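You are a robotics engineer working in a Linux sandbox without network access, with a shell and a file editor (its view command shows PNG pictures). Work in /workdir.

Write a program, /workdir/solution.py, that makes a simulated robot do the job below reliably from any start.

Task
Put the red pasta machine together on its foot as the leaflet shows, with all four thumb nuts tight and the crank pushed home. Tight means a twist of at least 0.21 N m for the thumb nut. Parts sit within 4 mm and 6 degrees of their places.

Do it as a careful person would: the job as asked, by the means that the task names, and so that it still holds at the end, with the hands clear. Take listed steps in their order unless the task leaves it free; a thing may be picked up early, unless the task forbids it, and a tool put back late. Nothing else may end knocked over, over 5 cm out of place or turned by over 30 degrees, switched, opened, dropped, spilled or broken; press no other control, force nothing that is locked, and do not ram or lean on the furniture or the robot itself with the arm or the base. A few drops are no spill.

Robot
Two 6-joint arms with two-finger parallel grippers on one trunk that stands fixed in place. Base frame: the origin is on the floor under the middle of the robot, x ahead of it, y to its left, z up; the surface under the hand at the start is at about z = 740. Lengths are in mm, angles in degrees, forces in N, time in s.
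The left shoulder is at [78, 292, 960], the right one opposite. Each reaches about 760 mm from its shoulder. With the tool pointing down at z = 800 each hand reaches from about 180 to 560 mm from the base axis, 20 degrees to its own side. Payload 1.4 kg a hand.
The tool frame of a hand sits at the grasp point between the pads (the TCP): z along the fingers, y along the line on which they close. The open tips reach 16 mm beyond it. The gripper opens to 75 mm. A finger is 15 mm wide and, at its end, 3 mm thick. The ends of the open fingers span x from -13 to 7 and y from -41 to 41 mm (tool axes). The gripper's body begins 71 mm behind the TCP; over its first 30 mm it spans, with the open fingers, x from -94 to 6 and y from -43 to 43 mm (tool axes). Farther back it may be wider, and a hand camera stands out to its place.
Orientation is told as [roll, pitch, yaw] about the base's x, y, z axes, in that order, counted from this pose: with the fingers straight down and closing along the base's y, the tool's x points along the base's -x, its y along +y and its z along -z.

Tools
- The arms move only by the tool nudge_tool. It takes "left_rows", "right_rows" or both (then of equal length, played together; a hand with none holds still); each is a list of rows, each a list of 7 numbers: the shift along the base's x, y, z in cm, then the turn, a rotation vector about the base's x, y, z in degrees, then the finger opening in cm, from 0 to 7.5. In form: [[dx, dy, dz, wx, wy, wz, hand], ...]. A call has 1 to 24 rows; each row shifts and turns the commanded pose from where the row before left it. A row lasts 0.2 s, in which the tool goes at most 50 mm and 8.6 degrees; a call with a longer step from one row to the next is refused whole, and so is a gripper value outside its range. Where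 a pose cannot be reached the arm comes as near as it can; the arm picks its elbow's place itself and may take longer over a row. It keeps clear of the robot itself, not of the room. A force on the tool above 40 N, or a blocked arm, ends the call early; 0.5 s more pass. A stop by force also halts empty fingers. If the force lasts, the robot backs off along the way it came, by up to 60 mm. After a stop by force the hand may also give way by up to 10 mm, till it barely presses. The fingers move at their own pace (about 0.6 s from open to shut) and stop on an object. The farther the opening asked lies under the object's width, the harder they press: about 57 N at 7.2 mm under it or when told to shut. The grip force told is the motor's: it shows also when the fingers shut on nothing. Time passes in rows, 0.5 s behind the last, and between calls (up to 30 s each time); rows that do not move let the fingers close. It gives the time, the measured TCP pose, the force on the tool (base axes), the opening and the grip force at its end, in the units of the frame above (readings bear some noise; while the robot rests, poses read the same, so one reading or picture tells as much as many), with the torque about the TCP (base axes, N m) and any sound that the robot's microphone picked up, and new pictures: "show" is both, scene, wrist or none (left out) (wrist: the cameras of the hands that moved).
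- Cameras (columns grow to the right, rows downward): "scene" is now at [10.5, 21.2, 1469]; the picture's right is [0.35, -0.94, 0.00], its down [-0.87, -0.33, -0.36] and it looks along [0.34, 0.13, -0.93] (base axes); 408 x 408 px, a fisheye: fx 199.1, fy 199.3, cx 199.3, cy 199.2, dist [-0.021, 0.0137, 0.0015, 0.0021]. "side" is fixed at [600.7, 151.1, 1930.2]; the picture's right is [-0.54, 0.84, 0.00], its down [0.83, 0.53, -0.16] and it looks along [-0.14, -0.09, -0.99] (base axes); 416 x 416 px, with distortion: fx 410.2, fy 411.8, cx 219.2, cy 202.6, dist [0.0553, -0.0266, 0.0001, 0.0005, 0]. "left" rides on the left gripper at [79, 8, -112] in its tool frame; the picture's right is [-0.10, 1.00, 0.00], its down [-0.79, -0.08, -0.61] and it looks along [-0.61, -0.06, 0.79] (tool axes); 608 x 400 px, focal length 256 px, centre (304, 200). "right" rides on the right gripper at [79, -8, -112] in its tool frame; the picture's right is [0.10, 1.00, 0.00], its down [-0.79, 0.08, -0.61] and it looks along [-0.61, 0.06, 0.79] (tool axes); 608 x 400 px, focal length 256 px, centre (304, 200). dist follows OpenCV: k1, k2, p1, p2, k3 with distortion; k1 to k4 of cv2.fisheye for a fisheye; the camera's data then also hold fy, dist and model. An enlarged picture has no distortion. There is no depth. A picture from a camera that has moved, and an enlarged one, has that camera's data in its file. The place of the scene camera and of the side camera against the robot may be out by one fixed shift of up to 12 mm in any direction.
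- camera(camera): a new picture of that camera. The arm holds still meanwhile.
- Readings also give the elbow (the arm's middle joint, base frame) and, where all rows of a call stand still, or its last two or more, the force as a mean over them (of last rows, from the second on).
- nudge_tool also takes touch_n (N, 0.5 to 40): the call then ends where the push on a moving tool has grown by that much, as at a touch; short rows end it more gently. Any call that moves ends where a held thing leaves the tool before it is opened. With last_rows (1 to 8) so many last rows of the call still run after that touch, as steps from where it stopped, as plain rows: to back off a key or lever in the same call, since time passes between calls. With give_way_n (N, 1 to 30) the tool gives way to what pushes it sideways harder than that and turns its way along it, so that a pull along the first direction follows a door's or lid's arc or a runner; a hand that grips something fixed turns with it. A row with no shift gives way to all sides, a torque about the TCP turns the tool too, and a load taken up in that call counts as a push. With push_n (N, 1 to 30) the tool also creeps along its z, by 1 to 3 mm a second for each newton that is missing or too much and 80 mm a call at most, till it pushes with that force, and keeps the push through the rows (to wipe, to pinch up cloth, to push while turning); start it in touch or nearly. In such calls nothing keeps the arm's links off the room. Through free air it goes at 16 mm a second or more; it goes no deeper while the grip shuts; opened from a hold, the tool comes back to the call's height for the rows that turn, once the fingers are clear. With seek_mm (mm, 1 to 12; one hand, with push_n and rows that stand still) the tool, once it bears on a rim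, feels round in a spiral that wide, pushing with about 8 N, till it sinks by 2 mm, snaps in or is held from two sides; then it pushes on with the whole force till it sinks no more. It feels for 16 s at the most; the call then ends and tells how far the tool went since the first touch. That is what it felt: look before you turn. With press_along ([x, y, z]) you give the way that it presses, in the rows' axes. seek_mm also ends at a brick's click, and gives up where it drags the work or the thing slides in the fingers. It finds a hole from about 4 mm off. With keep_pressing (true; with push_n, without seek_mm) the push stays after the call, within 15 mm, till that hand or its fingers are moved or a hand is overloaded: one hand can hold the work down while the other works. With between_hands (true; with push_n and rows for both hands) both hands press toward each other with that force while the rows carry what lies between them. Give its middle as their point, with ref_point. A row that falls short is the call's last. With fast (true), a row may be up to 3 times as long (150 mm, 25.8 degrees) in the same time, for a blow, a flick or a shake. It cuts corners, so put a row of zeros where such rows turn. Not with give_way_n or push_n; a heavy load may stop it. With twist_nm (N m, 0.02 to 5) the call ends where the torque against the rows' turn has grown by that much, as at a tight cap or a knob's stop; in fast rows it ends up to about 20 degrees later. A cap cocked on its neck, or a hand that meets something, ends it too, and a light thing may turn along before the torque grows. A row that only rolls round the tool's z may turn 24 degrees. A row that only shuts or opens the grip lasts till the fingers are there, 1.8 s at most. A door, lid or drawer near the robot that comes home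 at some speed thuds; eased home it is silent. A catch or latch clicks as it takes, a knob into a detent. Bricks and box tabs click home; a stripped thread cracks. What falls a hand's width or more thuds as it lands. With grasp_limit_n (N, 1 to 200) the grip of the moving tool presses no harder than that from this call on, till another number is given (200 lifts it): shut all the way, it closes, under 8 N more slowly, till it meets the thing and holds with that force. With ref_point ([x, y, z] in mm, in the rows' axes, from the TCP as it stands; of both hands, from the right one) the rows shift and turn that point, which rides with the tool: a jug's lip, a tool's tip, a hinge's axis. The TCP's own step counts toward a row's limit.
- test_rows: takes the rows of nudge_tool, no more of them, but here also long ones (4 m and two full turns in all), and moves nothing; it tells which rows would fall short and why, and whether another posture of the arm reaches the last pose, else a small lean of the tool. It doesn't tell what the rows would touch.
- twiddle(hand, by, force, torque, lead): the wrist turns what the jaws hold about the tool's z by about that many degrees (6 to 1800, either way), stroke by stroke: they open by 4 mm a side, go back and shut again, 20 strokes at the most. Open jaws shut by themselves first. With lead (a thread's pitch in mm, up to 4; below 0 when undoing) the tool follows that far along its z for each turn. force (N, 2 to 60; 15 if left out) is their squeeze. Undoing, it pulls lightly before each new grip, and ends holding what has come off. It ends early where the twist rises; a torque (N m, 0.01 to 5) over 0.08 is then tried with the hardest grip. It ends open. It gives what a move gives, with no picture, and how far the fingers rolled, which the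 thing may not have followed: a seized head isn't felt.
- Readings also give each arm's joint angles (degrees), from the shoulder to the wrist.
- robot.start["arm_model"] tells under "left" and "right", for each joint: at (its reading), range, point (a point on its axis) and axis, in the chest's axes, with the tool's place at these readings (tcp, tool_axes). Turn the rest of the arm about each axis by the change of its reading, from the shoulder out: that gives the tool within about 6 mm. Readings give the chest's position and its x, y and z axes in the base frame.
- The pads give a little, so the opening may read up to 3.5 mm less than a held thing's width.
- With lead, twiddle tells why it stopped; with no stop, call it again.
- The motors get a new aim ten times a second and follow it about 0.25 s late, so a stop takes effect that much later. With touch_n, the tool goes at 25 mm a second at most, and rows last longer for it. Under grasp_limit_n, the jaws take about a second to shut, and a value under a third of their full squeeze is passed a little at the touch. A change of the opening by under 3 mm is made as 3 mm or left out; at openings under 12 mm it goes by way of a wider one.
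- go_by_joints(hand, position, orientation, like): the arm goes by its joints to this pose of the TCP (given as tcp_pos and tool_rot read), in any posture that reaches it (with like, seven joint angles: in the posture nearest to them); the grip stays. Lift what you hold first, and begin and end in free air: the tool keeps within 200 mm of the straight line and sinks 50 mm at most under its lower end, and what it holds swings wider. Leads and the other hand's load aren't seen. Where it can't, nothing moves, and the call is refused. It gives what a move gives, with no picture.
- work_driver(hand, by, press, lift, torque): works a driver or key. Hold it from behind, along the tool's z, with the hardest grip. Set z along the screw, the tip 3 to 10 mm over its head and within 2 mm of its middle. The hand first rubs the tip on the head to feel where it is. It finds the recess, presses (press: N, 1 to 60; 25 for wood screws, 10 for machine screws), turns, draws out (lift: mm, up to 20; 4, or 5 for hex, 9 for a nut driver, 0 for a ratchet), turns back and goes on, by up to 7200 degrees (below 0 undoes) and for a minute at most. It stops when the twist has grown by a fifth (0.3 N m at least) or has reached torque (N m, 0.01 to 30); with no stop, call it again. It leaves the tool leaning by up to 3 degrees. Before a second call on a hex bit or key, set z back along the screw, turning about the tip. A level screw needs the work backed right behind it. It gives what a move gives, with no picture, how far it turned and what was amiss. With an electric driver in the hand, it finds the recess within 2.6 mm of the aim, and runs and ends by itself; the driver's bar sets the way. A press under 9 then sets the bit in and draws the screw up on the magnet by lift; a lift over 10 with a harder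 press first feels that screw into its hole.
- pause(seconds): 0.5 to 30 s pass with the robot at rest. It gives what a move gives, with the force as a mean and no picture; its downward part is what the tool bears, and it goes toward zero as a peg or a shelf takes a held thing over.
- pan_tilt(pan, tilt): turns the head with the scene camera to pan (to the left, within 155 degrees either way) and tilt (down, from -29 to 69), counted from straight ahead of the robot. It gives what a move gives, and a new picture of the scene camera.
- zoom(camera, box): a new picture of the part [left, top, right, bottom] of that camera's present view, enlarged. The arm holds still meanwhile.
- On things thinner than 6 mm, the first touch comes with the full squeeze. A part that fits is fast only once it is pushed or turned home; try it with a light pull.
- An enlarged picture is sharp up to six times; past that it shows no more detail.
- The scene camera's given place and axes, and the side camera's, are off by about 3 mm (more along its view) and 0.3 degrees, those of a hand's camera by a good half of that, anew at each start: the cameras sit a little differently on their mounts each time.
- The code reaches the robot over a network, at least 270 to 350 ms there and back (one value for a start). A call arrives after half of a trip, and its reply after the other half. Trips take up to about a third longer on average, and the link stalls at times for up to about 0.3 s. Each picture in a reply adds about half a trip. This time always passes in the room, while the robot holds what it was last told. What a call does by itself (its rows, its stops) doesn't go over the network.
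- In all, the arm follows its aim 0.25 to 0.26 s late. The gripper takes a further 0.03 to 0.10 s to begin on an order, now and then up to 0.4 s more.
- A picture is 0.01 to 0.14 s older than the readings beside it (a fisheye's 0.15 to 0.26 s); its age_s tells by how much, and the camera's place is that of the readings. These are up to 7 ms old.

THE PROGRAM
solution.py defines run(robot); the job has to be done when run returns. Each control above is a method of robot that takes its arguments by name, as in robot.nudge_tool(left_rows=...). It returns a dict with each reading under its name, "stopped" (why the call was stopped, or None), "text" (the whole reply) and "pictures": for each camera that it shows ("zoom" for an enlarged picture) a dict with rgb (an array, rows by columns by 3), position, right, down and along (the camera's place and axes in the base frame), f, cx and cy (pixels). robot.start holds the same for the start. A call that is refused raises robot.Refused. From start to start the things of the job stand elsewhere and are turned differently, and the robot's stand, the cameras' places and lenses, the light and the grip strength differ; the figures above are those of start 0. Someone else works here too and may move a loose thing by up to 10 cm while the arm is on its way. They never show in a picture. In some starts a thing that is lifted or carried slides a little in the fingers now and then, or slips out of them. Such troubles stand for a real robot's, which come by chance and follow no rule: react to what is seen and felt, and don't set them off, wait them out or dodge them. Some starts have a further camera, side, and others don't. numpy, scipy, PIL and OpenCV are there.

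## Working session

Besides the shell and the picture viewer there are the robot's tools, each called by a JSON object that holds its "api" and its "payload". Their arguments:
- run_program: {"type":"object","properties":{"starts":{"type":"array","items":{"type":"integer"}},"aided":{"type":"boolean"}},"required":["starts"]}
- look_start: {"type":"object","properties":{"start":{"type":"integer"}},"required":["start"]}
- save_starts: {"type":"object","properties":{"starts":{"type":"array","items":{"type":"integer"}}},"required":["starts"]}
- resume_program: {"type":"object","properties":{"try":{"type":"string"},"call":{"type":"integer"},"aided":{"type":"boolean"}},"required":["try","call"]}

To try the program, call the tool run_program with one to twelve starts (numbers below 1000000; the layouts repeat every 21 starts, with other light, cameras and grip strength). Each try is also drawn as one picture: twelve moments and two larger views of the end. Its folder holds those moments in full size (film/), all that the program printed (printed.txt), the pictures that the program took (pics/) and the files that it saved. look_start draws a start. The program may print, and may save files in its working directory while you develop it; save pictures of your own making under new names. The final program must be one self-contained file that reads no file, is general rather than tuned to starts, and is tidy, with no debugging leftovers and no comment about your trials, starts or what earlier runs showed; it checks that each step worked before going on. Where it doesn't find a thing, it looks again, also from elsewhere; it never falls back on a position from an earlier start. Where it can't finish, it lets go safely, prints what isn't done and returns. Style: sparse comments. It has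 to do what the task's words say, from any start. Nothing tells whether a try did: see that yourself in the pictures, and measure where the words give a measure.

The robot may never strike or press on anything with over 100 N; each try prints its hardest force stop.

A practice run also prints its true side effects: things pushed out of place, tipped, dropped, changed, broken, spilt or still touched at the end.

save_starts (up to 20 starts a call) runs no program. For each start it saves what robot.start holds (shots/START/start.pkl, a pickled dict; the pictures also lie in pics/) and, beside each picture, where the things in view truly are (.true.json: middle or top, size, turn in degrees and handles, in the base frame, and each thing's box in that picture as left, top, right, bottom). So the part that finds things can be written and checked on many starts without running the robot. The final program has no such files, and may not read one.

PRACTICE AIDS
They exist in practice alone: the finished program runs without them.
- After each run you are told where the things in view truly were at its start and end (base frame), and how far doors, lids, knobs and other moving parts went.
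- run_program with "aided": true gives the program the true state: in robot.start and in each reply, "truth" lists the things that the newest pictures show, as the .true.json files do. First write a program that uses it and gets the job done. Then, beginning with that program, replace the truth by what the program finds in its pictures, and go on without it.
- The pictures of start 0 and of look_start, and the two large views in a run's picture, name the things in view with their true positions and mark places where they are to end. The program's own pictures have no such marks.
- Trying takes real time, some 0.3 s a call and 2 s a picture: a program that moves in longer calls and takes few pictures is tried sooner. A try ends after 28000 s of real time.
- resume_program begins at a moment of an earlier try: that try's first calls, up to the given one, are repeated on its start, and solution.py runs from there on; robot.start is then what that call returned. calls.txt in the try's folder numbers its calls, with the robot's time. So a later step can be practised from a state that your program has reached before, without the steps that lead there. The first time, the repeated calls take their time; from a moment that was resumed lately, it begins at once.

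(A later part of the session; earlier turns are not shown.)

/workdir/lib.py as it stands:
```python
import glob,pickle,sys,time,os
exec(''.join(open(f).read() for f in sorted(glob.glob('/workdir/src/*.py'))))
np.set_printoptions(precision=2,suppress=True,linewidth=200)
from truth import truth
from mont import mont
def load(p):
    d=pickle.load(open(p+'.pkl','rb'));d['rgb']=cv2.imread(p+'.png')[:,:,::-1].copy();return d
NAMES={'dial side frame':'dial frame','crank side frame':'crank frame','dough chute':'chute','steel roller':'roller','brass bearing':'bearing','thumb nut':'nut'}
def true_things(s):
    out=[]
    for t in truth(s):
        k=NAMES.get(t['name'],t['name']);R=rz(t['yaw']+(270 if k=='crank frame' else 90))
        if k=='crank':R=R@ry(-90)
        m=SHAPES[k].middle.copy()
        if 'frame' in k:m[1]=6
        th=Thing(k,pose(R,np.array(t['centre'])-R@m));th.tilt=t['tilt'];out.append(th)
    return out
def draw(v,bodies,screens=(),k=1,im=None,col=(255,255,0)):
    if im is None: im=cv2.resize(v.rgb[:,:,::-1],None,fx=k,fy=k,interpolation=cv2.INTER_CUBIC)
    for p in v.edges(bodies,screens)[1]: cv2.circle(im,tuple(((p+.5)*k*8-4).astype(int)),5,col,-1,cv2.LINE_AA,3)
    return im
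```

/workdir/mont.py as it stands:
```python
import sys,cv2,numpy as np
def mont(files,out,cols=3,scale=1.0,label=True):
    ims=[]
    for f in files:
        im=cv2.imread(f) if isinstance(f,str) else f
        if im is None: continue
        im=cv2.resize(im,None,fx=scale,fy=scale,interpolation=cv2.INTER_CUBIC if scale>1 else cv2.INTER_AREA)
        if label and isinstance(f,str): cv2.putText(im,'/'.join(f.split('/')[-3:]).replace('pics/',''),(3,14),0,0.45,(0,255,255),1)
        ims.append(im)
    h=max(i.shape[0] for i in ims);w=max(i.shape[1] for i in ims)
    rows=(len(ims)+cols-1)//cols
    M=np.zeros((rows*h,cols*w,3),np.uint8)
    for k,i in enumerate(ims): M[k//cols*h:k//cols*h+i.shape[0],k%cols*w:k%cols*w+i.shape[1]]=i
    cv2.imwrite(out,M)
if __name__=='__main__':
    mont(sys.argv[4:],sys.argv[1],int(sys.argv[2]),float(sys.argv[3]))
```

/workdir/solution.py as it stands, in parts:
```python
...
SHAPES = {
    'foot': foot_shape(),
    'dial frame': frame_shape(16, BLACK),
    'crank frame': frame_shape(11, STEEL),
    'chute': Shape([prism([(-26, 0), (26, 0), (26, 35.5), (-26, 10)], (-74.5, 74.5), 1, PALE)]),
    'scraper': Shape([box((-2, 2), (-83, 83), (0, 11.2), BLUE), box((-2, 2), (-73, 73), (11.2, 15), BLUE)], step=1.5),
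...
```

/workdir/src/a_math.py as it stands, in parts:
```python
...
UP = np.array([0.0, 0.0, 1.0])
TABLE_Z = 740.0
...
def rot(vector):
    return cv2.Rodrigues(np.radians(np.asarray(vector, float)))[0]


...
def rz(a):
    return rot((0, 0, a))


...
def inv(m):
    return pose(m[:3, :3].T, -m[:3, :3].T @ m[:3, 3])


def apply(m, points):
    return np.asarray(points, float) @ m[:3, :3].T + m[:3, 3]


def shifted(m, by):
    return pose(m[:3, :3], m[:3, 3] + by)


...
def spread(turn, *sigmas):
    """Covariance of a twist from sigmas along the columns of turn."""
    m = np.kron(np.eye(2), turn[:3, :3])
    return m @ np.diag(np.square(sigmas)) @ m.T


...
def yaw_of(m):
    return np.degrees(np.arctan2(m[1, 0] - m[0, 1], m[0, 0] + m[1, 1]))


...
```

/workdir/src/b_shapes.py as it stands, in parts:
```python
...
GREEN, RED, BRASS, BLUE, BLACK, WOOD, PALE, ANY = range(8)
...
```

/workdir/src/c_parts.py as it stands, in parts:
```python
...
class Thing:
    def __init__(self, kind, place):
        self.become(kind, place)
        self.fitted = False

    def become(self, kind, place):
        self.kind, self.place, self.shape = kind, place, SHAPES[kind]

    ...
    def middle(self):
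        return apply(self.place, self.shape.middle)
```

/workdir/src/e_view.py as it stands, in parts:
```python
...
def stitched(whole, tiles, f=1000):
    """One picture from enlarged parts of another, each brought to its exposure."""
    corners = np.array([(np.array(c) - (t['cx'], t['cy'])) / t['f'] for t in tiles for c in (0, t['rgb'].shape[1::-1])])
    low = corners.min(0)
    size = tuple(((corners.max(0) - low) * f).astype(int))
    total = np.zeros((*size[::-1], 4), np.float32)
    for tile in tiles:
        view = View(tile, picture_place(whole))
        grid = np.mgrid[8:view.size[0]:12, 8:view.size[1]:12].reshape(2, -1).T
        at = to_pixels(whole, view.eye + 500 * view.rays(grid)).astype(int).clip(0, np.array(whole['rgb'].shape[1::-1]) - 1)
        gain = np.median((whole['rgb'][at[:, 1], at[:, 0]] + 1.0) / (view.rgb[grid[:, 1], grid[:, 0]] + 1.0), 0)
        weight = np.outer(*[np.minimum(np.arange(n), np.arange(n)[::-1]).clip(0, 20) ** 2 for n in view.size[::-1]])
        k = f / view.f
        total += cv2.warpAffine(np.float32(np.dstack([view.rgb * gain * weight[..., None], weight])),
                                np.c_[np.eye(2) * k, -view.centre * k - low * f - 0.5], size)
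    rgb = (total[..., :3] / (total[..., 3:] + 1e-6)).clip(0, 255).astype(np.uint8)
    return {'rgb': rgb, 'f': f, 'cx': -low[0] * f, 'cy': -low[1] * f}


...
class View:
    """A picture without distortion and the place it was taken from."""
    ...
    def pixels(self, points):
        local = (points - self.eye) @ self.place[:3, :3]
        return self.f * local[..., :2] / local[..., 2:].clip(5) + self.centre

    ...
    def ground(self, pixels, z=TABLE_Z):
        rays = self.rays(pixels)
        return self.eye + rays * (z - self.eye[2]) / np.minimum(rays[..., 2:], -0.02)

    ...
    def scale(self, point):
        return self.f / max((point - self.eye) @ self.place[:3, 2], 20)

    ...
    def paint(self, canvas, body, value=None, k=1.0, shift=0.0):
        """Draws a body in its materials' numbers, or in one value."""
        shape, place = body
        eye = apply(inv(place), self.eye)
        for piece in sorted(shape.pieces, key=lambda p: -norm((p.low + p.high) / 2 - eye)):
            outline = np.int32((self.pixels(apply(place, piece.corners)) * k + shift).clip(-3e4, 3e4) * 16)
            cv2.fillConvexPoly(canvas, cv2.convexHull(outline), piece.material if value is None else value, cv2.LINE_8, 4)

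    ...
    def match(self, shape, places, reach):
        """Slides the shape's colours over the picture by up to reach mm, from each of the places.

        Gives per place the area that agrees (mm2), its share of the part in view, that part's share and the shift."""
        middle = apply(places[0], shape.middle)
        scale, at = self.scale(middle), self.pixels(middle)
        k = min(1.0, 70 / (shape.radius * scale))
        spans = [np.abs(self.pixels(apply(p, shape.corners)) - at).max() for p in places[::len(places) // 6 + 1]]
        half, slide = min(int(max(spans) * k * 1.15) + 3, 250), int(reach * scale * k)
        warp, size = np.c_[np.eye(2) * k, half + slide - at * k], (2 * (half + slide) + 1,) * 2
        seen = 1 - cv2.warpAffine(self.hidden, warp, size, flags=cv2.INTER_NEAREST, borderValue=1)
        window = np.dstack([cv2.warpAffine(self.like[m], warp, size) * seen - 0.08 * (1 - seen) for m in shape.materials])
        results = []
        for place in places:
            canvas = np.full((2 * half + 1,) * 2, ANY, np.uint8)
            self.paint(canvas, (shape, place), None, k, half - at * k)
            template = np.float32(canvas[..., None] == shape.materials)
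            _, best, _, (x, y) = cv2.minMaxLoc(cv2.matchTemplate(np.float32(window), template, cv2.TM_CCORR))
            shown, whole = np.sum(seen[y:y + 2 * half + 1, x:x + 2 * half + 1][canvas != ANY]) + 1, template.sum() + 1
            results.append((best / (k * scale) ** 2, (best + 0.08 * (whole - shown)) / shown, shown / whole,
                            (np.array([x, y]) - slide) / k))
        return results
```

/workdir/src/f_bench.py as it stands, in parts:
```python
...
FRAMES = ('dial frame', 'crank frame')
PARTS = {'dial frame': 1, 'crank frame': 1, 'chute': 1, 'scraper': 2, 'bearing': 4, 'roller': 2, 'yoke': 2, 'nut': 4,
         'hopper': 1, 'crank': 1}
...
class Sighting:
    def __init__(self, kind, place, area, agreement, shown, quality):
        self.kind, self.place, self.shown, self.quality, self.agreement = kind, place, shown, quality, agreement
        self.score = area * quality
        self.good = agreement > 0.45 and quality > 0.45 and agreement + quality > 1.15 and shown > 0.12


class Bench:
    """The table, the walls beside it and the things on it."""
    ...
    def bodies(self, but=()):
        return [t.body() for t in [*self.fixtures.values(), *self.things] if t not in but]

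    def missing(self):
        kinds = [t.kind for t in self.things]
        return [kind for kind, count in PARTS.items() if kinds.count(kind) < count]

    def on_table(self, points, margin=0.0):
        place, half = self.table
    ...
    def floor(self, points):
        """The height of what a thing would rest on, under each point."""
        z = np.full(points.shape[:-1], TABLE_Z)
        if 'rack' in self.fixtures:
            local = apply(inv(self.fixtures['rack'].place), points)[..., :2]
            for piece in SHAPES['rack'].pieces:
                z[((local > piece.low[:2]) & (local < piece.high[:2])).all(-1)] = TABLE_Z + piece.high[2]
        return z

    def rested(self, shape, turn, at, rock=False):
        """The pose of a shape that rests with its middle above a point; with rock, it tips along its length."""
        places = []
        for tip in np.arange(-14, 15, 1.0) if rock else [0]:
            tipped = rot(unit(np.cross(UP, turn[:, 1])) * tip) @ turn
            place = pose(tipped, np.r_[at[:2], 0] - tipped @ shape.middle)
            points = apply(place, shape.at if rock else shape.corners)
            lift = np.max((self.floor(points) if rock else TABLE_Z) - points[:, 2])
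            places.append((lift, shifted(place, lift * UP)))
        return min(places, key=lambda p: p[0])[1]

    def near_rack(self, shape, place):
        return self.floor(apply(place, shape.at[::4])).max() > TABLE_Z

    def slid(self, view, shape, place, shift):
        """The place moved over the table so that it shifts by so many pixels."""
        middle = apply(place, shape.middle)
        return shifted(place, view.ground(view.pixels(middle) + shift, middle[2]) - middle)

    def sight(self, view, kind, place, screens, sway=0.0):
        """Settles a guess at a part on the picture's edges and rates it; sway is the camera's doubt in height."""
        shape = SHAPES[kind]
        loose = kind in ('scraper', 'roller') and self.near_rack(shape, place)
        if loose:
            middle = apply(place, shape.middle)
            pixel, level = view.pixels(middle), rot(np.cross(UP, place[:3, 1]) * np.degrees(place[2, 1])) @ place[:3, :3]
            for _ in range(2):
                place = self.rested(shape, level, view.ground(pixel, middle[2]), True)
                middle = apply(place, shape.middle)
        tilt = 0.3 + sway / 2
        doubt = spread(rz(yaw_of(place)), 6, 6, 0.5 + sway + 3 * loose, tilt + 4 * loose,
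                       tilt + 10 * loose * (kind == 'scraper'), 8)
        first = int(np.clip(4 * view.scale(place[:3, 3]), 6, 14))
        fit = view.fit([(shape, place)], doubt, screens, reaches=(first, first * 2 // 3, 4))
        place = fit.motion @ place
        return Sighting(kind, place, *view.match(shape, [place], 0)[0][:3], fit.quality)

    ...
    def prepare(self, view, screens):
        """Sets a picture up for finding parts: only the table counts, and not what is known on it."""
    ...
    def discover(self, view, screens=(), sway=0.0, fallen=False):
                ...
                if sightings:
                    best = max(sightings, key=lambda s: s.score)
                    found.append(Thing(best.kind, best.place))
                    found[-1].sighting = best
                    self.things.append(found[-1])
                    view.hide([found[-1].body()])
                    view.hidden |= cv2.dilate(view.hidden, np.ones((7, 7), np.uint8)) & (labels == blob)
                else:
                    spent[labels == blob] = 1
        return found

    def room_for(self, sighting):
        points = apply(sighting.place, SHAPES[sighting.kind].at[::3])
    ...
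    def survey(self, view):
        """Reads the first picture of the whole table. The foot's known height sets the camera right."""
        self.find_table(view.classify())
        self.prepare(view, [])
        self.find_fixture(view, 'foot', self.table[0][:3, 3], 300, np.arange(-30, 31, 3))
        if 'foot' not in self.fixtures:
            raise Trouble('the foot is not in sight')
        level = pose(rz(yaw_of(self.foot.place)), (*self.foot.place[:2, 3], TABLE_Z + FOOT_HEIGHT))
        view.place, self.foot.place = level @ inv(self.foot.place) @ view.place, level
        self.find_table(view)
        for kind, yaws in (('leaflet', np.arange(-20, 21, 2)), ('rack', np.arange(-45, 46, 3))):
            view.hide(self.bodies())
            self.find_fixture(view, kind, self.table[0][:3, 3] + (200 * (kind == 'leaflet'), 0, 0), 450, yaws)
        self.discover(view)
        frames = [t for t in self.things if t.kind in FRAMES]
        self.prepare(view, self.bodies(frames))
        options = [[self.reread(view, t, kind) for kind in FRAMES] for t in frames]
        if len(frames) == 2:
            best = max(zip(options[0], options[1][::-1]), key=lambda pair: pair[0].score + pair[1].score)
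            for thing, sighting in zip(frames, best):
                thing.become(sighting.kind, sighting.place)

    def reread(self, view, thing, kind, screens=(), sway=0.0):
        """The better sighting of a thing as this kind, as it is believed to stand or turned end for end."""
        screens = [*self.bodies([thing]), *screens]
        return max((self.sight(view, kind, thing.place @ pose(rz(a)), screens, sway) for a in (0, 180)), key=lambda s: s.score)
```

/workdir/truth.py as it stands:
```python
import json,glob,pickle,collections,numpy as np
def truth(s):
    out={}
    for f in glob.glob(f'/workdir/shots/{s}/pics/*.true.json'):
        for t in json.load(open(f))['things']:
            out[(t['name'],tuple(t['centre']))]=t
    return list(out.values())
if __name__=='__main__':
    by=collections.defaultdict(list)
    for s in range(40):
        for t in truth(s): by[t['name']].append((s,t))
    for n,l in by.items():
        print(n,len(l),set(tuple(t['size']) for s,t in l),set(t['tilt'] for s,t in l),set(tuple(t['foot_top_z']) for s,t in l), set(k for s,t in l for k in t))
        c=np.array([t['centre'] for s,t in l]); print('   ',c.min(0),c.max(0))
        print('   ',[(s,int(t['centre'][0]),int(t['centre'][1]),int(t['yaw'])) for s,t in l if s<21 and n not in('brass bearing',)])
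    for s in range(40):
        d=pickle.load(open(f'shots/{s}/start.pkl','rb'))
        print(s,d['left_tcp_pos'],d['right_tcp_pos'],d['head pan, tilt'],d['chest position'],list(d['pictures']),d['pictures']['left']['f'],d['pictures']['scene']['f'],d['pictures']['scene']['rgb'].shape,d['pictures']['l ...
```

```bash
cd /workdir; export OMP_NUM_THREADS=1 OPENBLAS_NUM_THREADS=1; cat > t.py <<'E'
import lib
from lib import *
lib.DEBUG=1
ims=[]
for s in (2,7):
    p,P=pickle.load(open(f'sv/{s}.pk','rb'));v=View(p,P);b=Bench();b.survey(v);print(b.fixtures['rack'].sighting,b.fixtures['rack'].place[:3,3])
    im=draw(v,b.bodies());h,w=im.shape[:2];ims.append(im[60:660,w//2-300:w//2+850])
mont(ims,'v/a.png',1)
E
python t.py | sed 's/np.float64//g; s/np.float32//g' | cut -c1-260
```

```text
1 [517.06  66.34 740.  ] 7386 [('dial frame', (0.89), (0.86), (1.0), 4340), ('dial frame', (0.66), (0.77), (1.0), 2889), ('dial frame', (0.48), (0.45), (0.98), 1297), ('crank frame', (0.9), (0.86), (1.0), 4363), ('crank frame', (0.75), (0.77), (1.0), 3250), ('
1 [400.68 440.35 740.  ] 5630 [('dial frame', (0.25), (0.37), (0.87), 495), ('yoke', (0.86), (0.85), (1.0), 2826), ('yoke', (0.57), (0.37), (1.0), 839)]
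1 [573.16 356.12 740.  ] 4395 [('yoke', (0.85), (0.85), (1.0), 2740)]
1 [ 708.92 -569.42  740.  ] 3503 [('dial frame', (0.49), (0.61), (1.0), 1242), ('dial frame', (0.51), (0.6), (1.0), 1384)]
2 [444.44 268.76 740.  ] 883 [('bearing', (0.71), (0.81), (1.0), 410), ('bearing', (0.68), (0.81), (1.0), 402), ('bearing', (0.57), (0.67), (1.0), 244)]
2 [421.03  43.95 740.  ] 838 [('bearing', (0.69), (0.8), (1.0), 355), ('bearing', (0.68), (0.78), (1.0), 344), ('bearing', (0.6), (0.58), (1.0), 221)]
2 [576.23 285.57 740.  ] 813 [('bearing', (0.74), (0.81), (1.0), 454), ('bearing', (0.73), (0.81), (1.0), 451), ('bearing', (0.58), (0.59), (1.0), 226)]
2 [600.72 100.36 740.  ] 573 [('bearing', (0.68), (0.89), (1.0), 353), ('bearing', (0.68), (0.89), (1.0), 353)]
3 [ 739.58 -226.7   740.  ] 2021 [('scraper', (0.9), (0.88), (1.0), 1670)]
3 [ 417.81 -210.32  740.  ] 439 [('scraper', (0.51), (0.64), (0.24), 58)]
5 [ 559.84 -576.94  740.  ] 955 [('crank', (0.28), (0.78), (1.0), 490)]
5 [ 749.74 -575.01  740.  ] 242 []
5 [ 691.02 -541.09  740.  ] 182 []
6 [376.29 -79.29 740.  ] 15378 [('chute', (0.93), (0.9), (1.0), 8179), ('chute', (0.97), (0.44), (1.0), 3402), ('chute', (0.76), (0.36), (0.94), 2479), ('roller', (0.87), (0.26), (0.97), 982), ('roller', (0.82), (0.24), (1.0), 897), ('roller', (0.81), (0.19), 
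6 [340.09 134.76 740.  ] 11161 [('roller', (0.69), (0.7), (1.0), 2162), ('roller', (0.46), (0.48), (1.0), 977), ('hopper', (0.76), (0.75), (1.0), 3673)]
6 [ 328.04 -455.09  740.  ] 6382 [('roller', (0.65), (0.81), (1.0), 2329)]
6 [ 400.49 -360.87  740.  ] 5402 [('roller', (0.54), (0.84), (1.0), 2051), ('roller', (0.38), (0.47), (1.0), 827)]
4 [ 543.1  -392.34  740.  ] 756 [('nut', (0.51), (0.86), (1.0), 332)]
4 [ 570.55 -464.31  740.  ] 744 [('nut', (0.51), (0.88), (1.0), 349)]
4 [ 603.47 -397.7   740.  ] 674 [('nut', (0.51), (0.88), (1.0), 340)]
4 [509.06  13.38 740.  ] 627 [('nut', (0.49), (0.41), (0.42), 48)]
4 [ 786.09 -311.64  740.  ] 578 [('nut', (0.64), (0.88), (1.0), 412)]
((0.5677690405551525), (0.6679719268595716)) [ 400.12 -346.81  739.94]
1 [423.67 169.29 740.  ] 7131 [('dial frame', (0.84), (0.85), (1.0), 3623), ('dial frame', (0.66), (0.74), (1.0), 2479), ('crank frame', (0.85), (0.85), (1.0), 3596), ('crank frame', (0.73), (0.76), (1.0), 2796), ('yoke', (0.95), (0.57), (1.0), 1816), ('yoke',
1 [550.25 177.83 740.  ] 3951 [('crank frame', (0.15), (0.38), (0.95), 296), ('crank frame', (0.14), (0.35), (0.95), 259), ('yoke', (0.78), (0.86), (1.0), 2348)]
1 [503.66 510.84 740.  ] 3387 [('crank frame', (0.46), (0.47), (0.92), 719), ('crank frame', (0.45), (0.41), (0.92), 623), ('yoke', (0.8), (0.81), (1.0), 1824)]
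1 [ 708.66 -240.24  740.  ] 3075 [('crank frame', (0.85), (0.89), (1.0), 2481), ('crank frame', (0.73), (0.83), (1.0), 1995)]
2 [480.5  294.64 740.  ] 894 [('bearing', (0.74), (0.78), (1.0), 427), ('bearing', (0.74), (0.76), (1.0), 416), ('bearing', (0.74), (0.76), (1.0), 416)]
2 [567.55 361.96 740.  ] 704 [('bearing', (0.62), (0.75), (1.0), 335), ('bearing', (0.64), (0.76), (1.0), 345), ('bearing', (0.6), (0.75), (1.0), 325)]
2 [523.16 275.14 740.  ] 652 [('bearing', (0.66), (0.84), (1.0), 342), ('bearing', (0.66), (0.84), (1.0), 341)]
2 [576.11 421.62 740.  ] 626 [('bearing', (0.54), (0.74), (1.0), 285), ('bearing', (0.54), (0.73), (1.0), 285), ('bearing', (0.44), (0.62), (1.0), 168)]
3 [ 652.69 -384.81  740.  ] 2418 [('scraper', (0.94), (0.85), (1.0), 1734), ('scraper', (0.94), (0.85), (1.0), 1733)]
3 [ 649.01 -123.41  740.  ] 930 [('scraper', (0.71), (0.79), (1.0), 552)]
5 [ 448.6  -464.16  740.  ] 1353 [('crank', (0.45), (0.76), (1.0), 750)]
6 [352.53 -52.41 740.  ] 12150 [('chute', (0.96), (0.9), (0.94), 6439), ('chute', (0.96), (0.73), (0.93), 5250), ('roller', (0.89), (0.2), (0.93), 701), ('roller', (0.9), (0.21), (0.89), 708), ('hopper', (0.57), (0.36), (0.88), 1183), ('hopper', (0.57), (0.18)
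6 [396.6  335.88 740.  ] 11372 [('roller', (0.71), (0.43), (1.0), 1408), ('roller', (0.69), (0.5), (1.0), 1553), ('hopper', (0.78), (0.7), (1.0), 3869), ('hopper', (0.71), (0.61), (1.0), 3024)]
6 [ 333.37 -267.74  740.  ] 6588 [('roller', (0.66), (0.82), (1.0), 2471), ('roller', (0.66), (0.75), (1.0), 2277)]
6 [ 480.07 -279.55  740.  ] 4295 [('roller', (0.51), (0.58), (1.0), 1135)]
6 [ 403.33 -432.28  740.  ] 1061 []
6 [ 276.35 -557.07  740.  ] 898 [('roller', (0.75), (0.16), (0.1), 4)]
6 [269.33 562.32 740.  ] 852 [('roller', (0.75), (0.24), (0.1), 0)]
4 [ 497.91 -422.61  740.  ] 809 [('nut', (0.54), (0.85), (1.0), 364)]
4 [ 605.1  -394.56  740.  ] 692 [('nut', (0.56), (0.86), (1.0), 369)]
4 [676.1  -42.94 740.  ] 622 [('nut', (0.64), (0.83), (1.0), 376)]
4 [752.05 -37.77 740.  ] 584 [('nut', (0.67), (0.86), (1.0), 409)]
((0.5516254696614724), (0.7282179958737011)) [ 391.87 -257.62  739.51]
```

View /workdir/v/a.png

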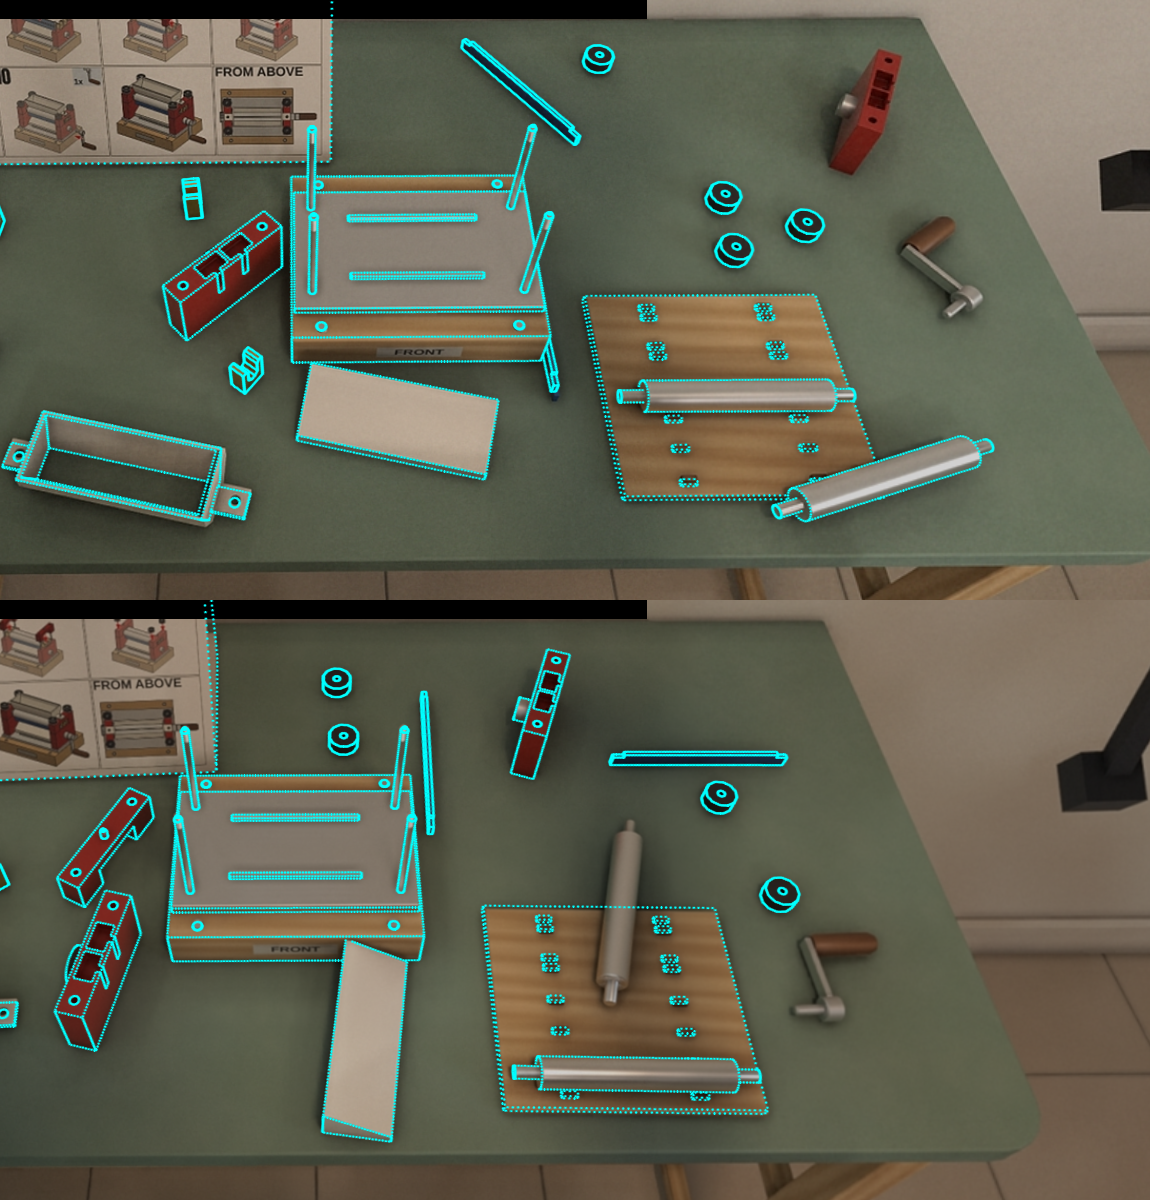

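```bash
cd /workdir; export OMP_NUM_THREADS=1 OPENBLAS_NUM_THREADS=1; python - <<'E'
s=open('src/e_view.py').read()
s=s.replace("""            canvas = np.full((2 * half + 1,) * 2, ANY, np.uint8)
            self.paint(canvas, (shape, place), None, k, half - at * k)
""","""            canvas = np.full((6 * half + 3,) * 2, ANY, np.uint8)
            self.paint(canvas, (shape, place), None, 3 * k, 3 * (half - at * k) + 1)
            canvas = canvas[1::3, 1::3]
""")
open('src/e_view.py','w').write(s)
s=open('src/f_bench.py').read()
a=s.index("        loose = kind in");b=s.index("        return Sighting(kind, place")
s=s[:a]+'''        loose = kind in ('scraper', 'roller') and self.near_rack(shape, place)
        first, tilt = int(np.clip(4 * view.scale(place[:3, 3]), 6, 14)), 0.3 + sway / 2
        for _ in range(1 + loose):
            if loose:
                level = rot(np.cross(UP, place[:3, 1]) * np.degrees(place[2, 1])) @ place[:3, :3]
                pixel = view.pixels(apply(place, shape.middle))
                for _ in range(2):
                    place = self.rested(shape, level, view.ground(pixel, apply(place, shape.middle)[2]), True)
            doubt = spread(rz(yaw_of(place)), 6, 6, 0.3 + sway * (1 + loose), tilt + 3 * loose,
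                           tilt + 10 * loose * (kind == 'scraper'), 8)
            fit = view.fit([(shape, place)], doubt, screens, reaches=(first, first * 2 // 3, 4))
            place = fit.motion @ place
'''+s[b:]
s=s.replace("agreement > 0.45 and quality > 0.45 and agreement + quality > 1.15","agreement > 0.3 and quality > 0.5 and agreement + quality > 1.05")
s=s.replace("""        kinds = [t.kind for t in self.things]
        return [kind for kind, count in PARTS.items() if kinds.count(kind) < count]
""","""        kinds = [t.kind for t in self.things]
        short = [kind for kind, count in PARTS.items() if kinds.count(kind) < count]
        return list(dict.fromkeys([*FRAMES, *short])) if set(short) & set(FRAMES) else short
""")
a=s.index("        frames = [t for t in self.things if t.kind in FRAMES]");b=s.index("    def reread")
s=s[:a]+'''
    def tell_frames_apart(self, view, frames, screens=(), sway=0.0):
        """The two side frames differ only in their boss, which may face away; the evidence adds up over pictures."""
        self.prepare(view, [*self.bodies(frames), *screens])
        for frame in frames:
            dial, hub = (self.reread(view, frame, kind, screens, sway) for kind in FRAMES)
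            if dial.good or hub.good:
                frame.like_dial += (dial.score - hub.score) * view.scale(frame.middle())
                frame.place = max(dial, hub, key=lambda s: s.score).place
        both = sorted((t for t in self.things if t.kind in FRAMES), key=lambda t: -t.like_dial)
        if len(both) == 2 and not any(t.fitted for t in both):
            for frame, kind in zip(both, FRAMES):
                frame.become(kind, frame.place)
        elif len(both) == 2:
            fitted, loose = sorted(both, key=lambda t: not t.fitted)
            loose.become(FRAMES[1 - FRAMES.index(fitted.kind)], loose.place)

'''+s[b:]
s=s.replace("""                    spent[labels == blob] = 1
        return found""","""                    spent[labels == blob] = 1
        if any(t.kind in FRAMES for t in found):
            self.tell_frames_apart(view, [t for t in found if t.kind in FRAMES], screens, sway)
        return found""")
open('src/f_bench.py','w').write(s)
s=open('src/c_parts.py').read()
s=s.replace("        self.fitted = False\n","        self.fitted, self.like_dial = False, 0.0\n")
open('src/c_parts.py','w').write(s)
E
python t_survey.py
```

```text
0 5.7s [518.41  97.08] -0.0 3 [] [('roller', array([-3.,  2.,  5.]), 1)] minq (1.31, 'crank')
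1 4.7s [519.34   1.75] -0.3 3 [] [('scraper', array([-5.,  4.,  5.]), 1), ('roller', array([-4.,  3.,  4.]), 1)] minq (1.25, 'crank')
2 4.9s [512.72 -96.99] 0.4 3 [] [('scraper', array([10.,  2.,  1.]), 2), ('yoke', array([-5., -4.,  0.]), 1)] minq (1.1, 'crank')
3 4.7s [512.67  -4.33] -0.1 3 ['scraper'] [('scraper', array([ 138., -371.,    0.]), -8)] minq (1.25, 'crank')
4 4.1s [509.55  -2.23] -0.4 3 [] [] minq (1.15, 'crank')
5 4.2s [510.04  -0.6 ] -0.0 3 [] [] minq (1.27, 'nut')
6 4.8s [507.91 -43.83] -0.2 3 [] [] minq (1.31, 'crank')
7 4.5s [516.25   3.9 ] 0.2 3 [] [] minq (1.11, 'roller')
8 4.5s [516.01   6.43] -0.2 3 [] [('roller', array([-4.,  5.,  4.]), 0), ('scraper', array([ 3., -1., -7.]), -1)] minq (1.28, 'nut')
9 4.1s [ 513.99 -102.14] 0.3 3 [] [('scraper', array([ 8., -2., -7.]), 0), ('roller', array([-0.,  4.,  5.]), 1)] minq (1.09, 'bearing')
10 4.4s [512.91 -45.7 ] 0.1 3 [] [] minq (1.1, 'crank')
11 4.1s [518.57   2.72] 0.1 3 [] [] minq (1.37, 'crank')
12 3.7s [522.37  47.5 ] -0.1 3 [] [] minq (1.3, 'crank')
13 4.3s [518.51  98.13] -0.0 3 [] [] minq (1.21, 'crank')
14 3.9s [ 514.07 -107.12] -0.0 3 [] [('roller', array([-1.,  4.,  5.]), 0), ('roller', array([-2.,  4.,  5.]), 0)] minq (1.29, 'crank')
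15 4.7s [521.33  -3.1 ] -0.1 3 [] [] minq (1.15, 'crank')
16 4.1s [516.82  41.62] -0.1 3 [] [('roller', array([-3.,  3.,  5.]), 1)] minq (1.12, 'crank')
17 4.7s [517.69   1.72] 0.2 3 [] [] minq (1.15, 'crank')
18 5.8s [509.36   0.96] -0.3 3 [] [('roller', array([-3.,  5.,  5.]), 0), ('roller', array([-3.,  4.,  5.]), 1)] minq (1.09, 'crank')
19 5.1s [ 508.02 -106.25] -0.0 3 [] [('roller', array([-2.,  4.,  5.]), 0), ('roller', array([-2.,  3.,  5.]), 0)] minq (1.14, 'crank')
20 4.4s [523.68  49.94] -0.2 3 [] [('scraper', array([-3.,  1.,  5.]), 1)] minq (1.18, 'crank')
```

```bash
cd /workdir; export OMP_NUM_THREADS=1 OPENBLAS_NUM_THREADS=1; python - <<'E'
s=open('src/f_bench.py').read()
s=s.replace("agreement > 0.3 and quality > 0.5 and agreement + quality > 1.05","agreement > 0.2 and quality > 0.52 and agreement + quality > 0.95")
a=s.index("        z = np.full(points.shape[:-1], TABLE_Z)");b=s.index("    def rested")
s=s[:a]+'''        if 'rack' not in self.fixtures:
            return np.full(points.shape[:-1], TABLE_Z)
        board = SHAPES['rack'].pieces[0].high
        return TABLE_Z + board[2] * (np.abs(apply(inv(self.fixtures['rack'].place), points)) < board)[..., :2].all(-1)

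'''+s[b:]
s=s.replace("""        loose = kind in ('scraper', 'roller') and self.near_rack(shape, place)
""","""        middle = apply(place, shape.middle)
        raised = shifted(place, view.ground(view.pixels(middle), middle[2] + 8) - middle)
        loose = kind in ('scraper', 'roller') and self.near_rack(shape, raised)
        place = raised if loose else place
""")
open('src/f_bench.py','w').write(s)
E
cat > t.py <<'E'
import lib
from lib import *
lib.DEBUG=1
for s in (3,):
    p,P=pickle.load(open(f'sv/{s}.pk','rb'));v=View(p,P);b=Bench();b.survey(v)
E
python t.py | sed 's/np.float64//g; s/np.float32//g' | cut -c1-260 | grep '^3';python t_survey.py
```

```text
3 [ 483.76 -500.47  740.  ] 2916 [('scraper', (0.91), (0.87), (1.0), 1750)]
3 [ 343.28 -126.63  740.  ] 2068 [('scraper', (0.79), (0.85), (0.94), 847)]
0 4.2s [518.41  97.08] -0.0 3 [] [] minq (1.31, 'crank')
1 3.8s [519.34   1.75] -0.3 3 [] [] minq (1.25, 'crank')
2 4.2s [512.72 -96.99] 0.4 3 [] [('scraper', array([10.,  2.,  1.]), 2), ('yoke', array([-5., -4.,  0.]), 1)] minq (1.1, 'crank')
3 4.2s [512.67  -4.33] -0.1 3 ['scraper'] [('scraper', array([ 138., -371.,    0.]), -8)] minq (1.25, 'crank')
4 3.9s [509.55  -2.23] -0.4 3 [] [] minq (1.15, 'crank')
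5 3.7s [510.04  -0.6 ] -0.0 3 [] [] minq (1.27, 'nut')
6 5.1s [507.91 -43.83] -0.2 3 [] [] minq (1.31, 'crank')
7 4.0s [516.25   3.9 ] 0.2 3 [] [] minq (1.12, 'roller')
8 4.0s [516.01   6.43] -0.2 3 [] [] minq (1.28, 'nut')
9 3.7s [ 513.99 -102.14] 0.3 3 [] [] minq (1.09, 'bearing')
10 3.8s [512.91 -45.7 ] 0.1 3 [] [] minq (1.1, 'crank')
11 4.0s [518.57   2.72] 0.1 3 [] [] minq (1.37, 'crank')
12 3.2s [522.37  47.5 ] -0.1 3 [] [] minq (1.3, 'crank')
13 3.7s [518.51  98.13] -0.0 3 [] [] minq (1.21, 'crank')
14 3.3s [ 514.07 -107.12] -0.0 3 [] [] minq (1.29, 'crank')
15 4.0s [521.33  -3.1 ] -0.1 3 [] [] minq (1.15, 'crank')
16 4.1s [516.82  41.62] -0.1 3 [] [] minq (1.12, 'crank')
17 3.7s [517.69   1.72] 0.2 3 [] [] minq (1.15, 'crank')
18 4.2s [509.36   0.96] -0.3 3 [] [] minq (1.09, 'crank')
19 3.8s [ 508.02 -106.25] -0.0 3 [] [] minq (1.14, 'crank')
20 4.4s [523.68  49.94] -0.2 3 [] [] minq (1.18, 'crank')
```

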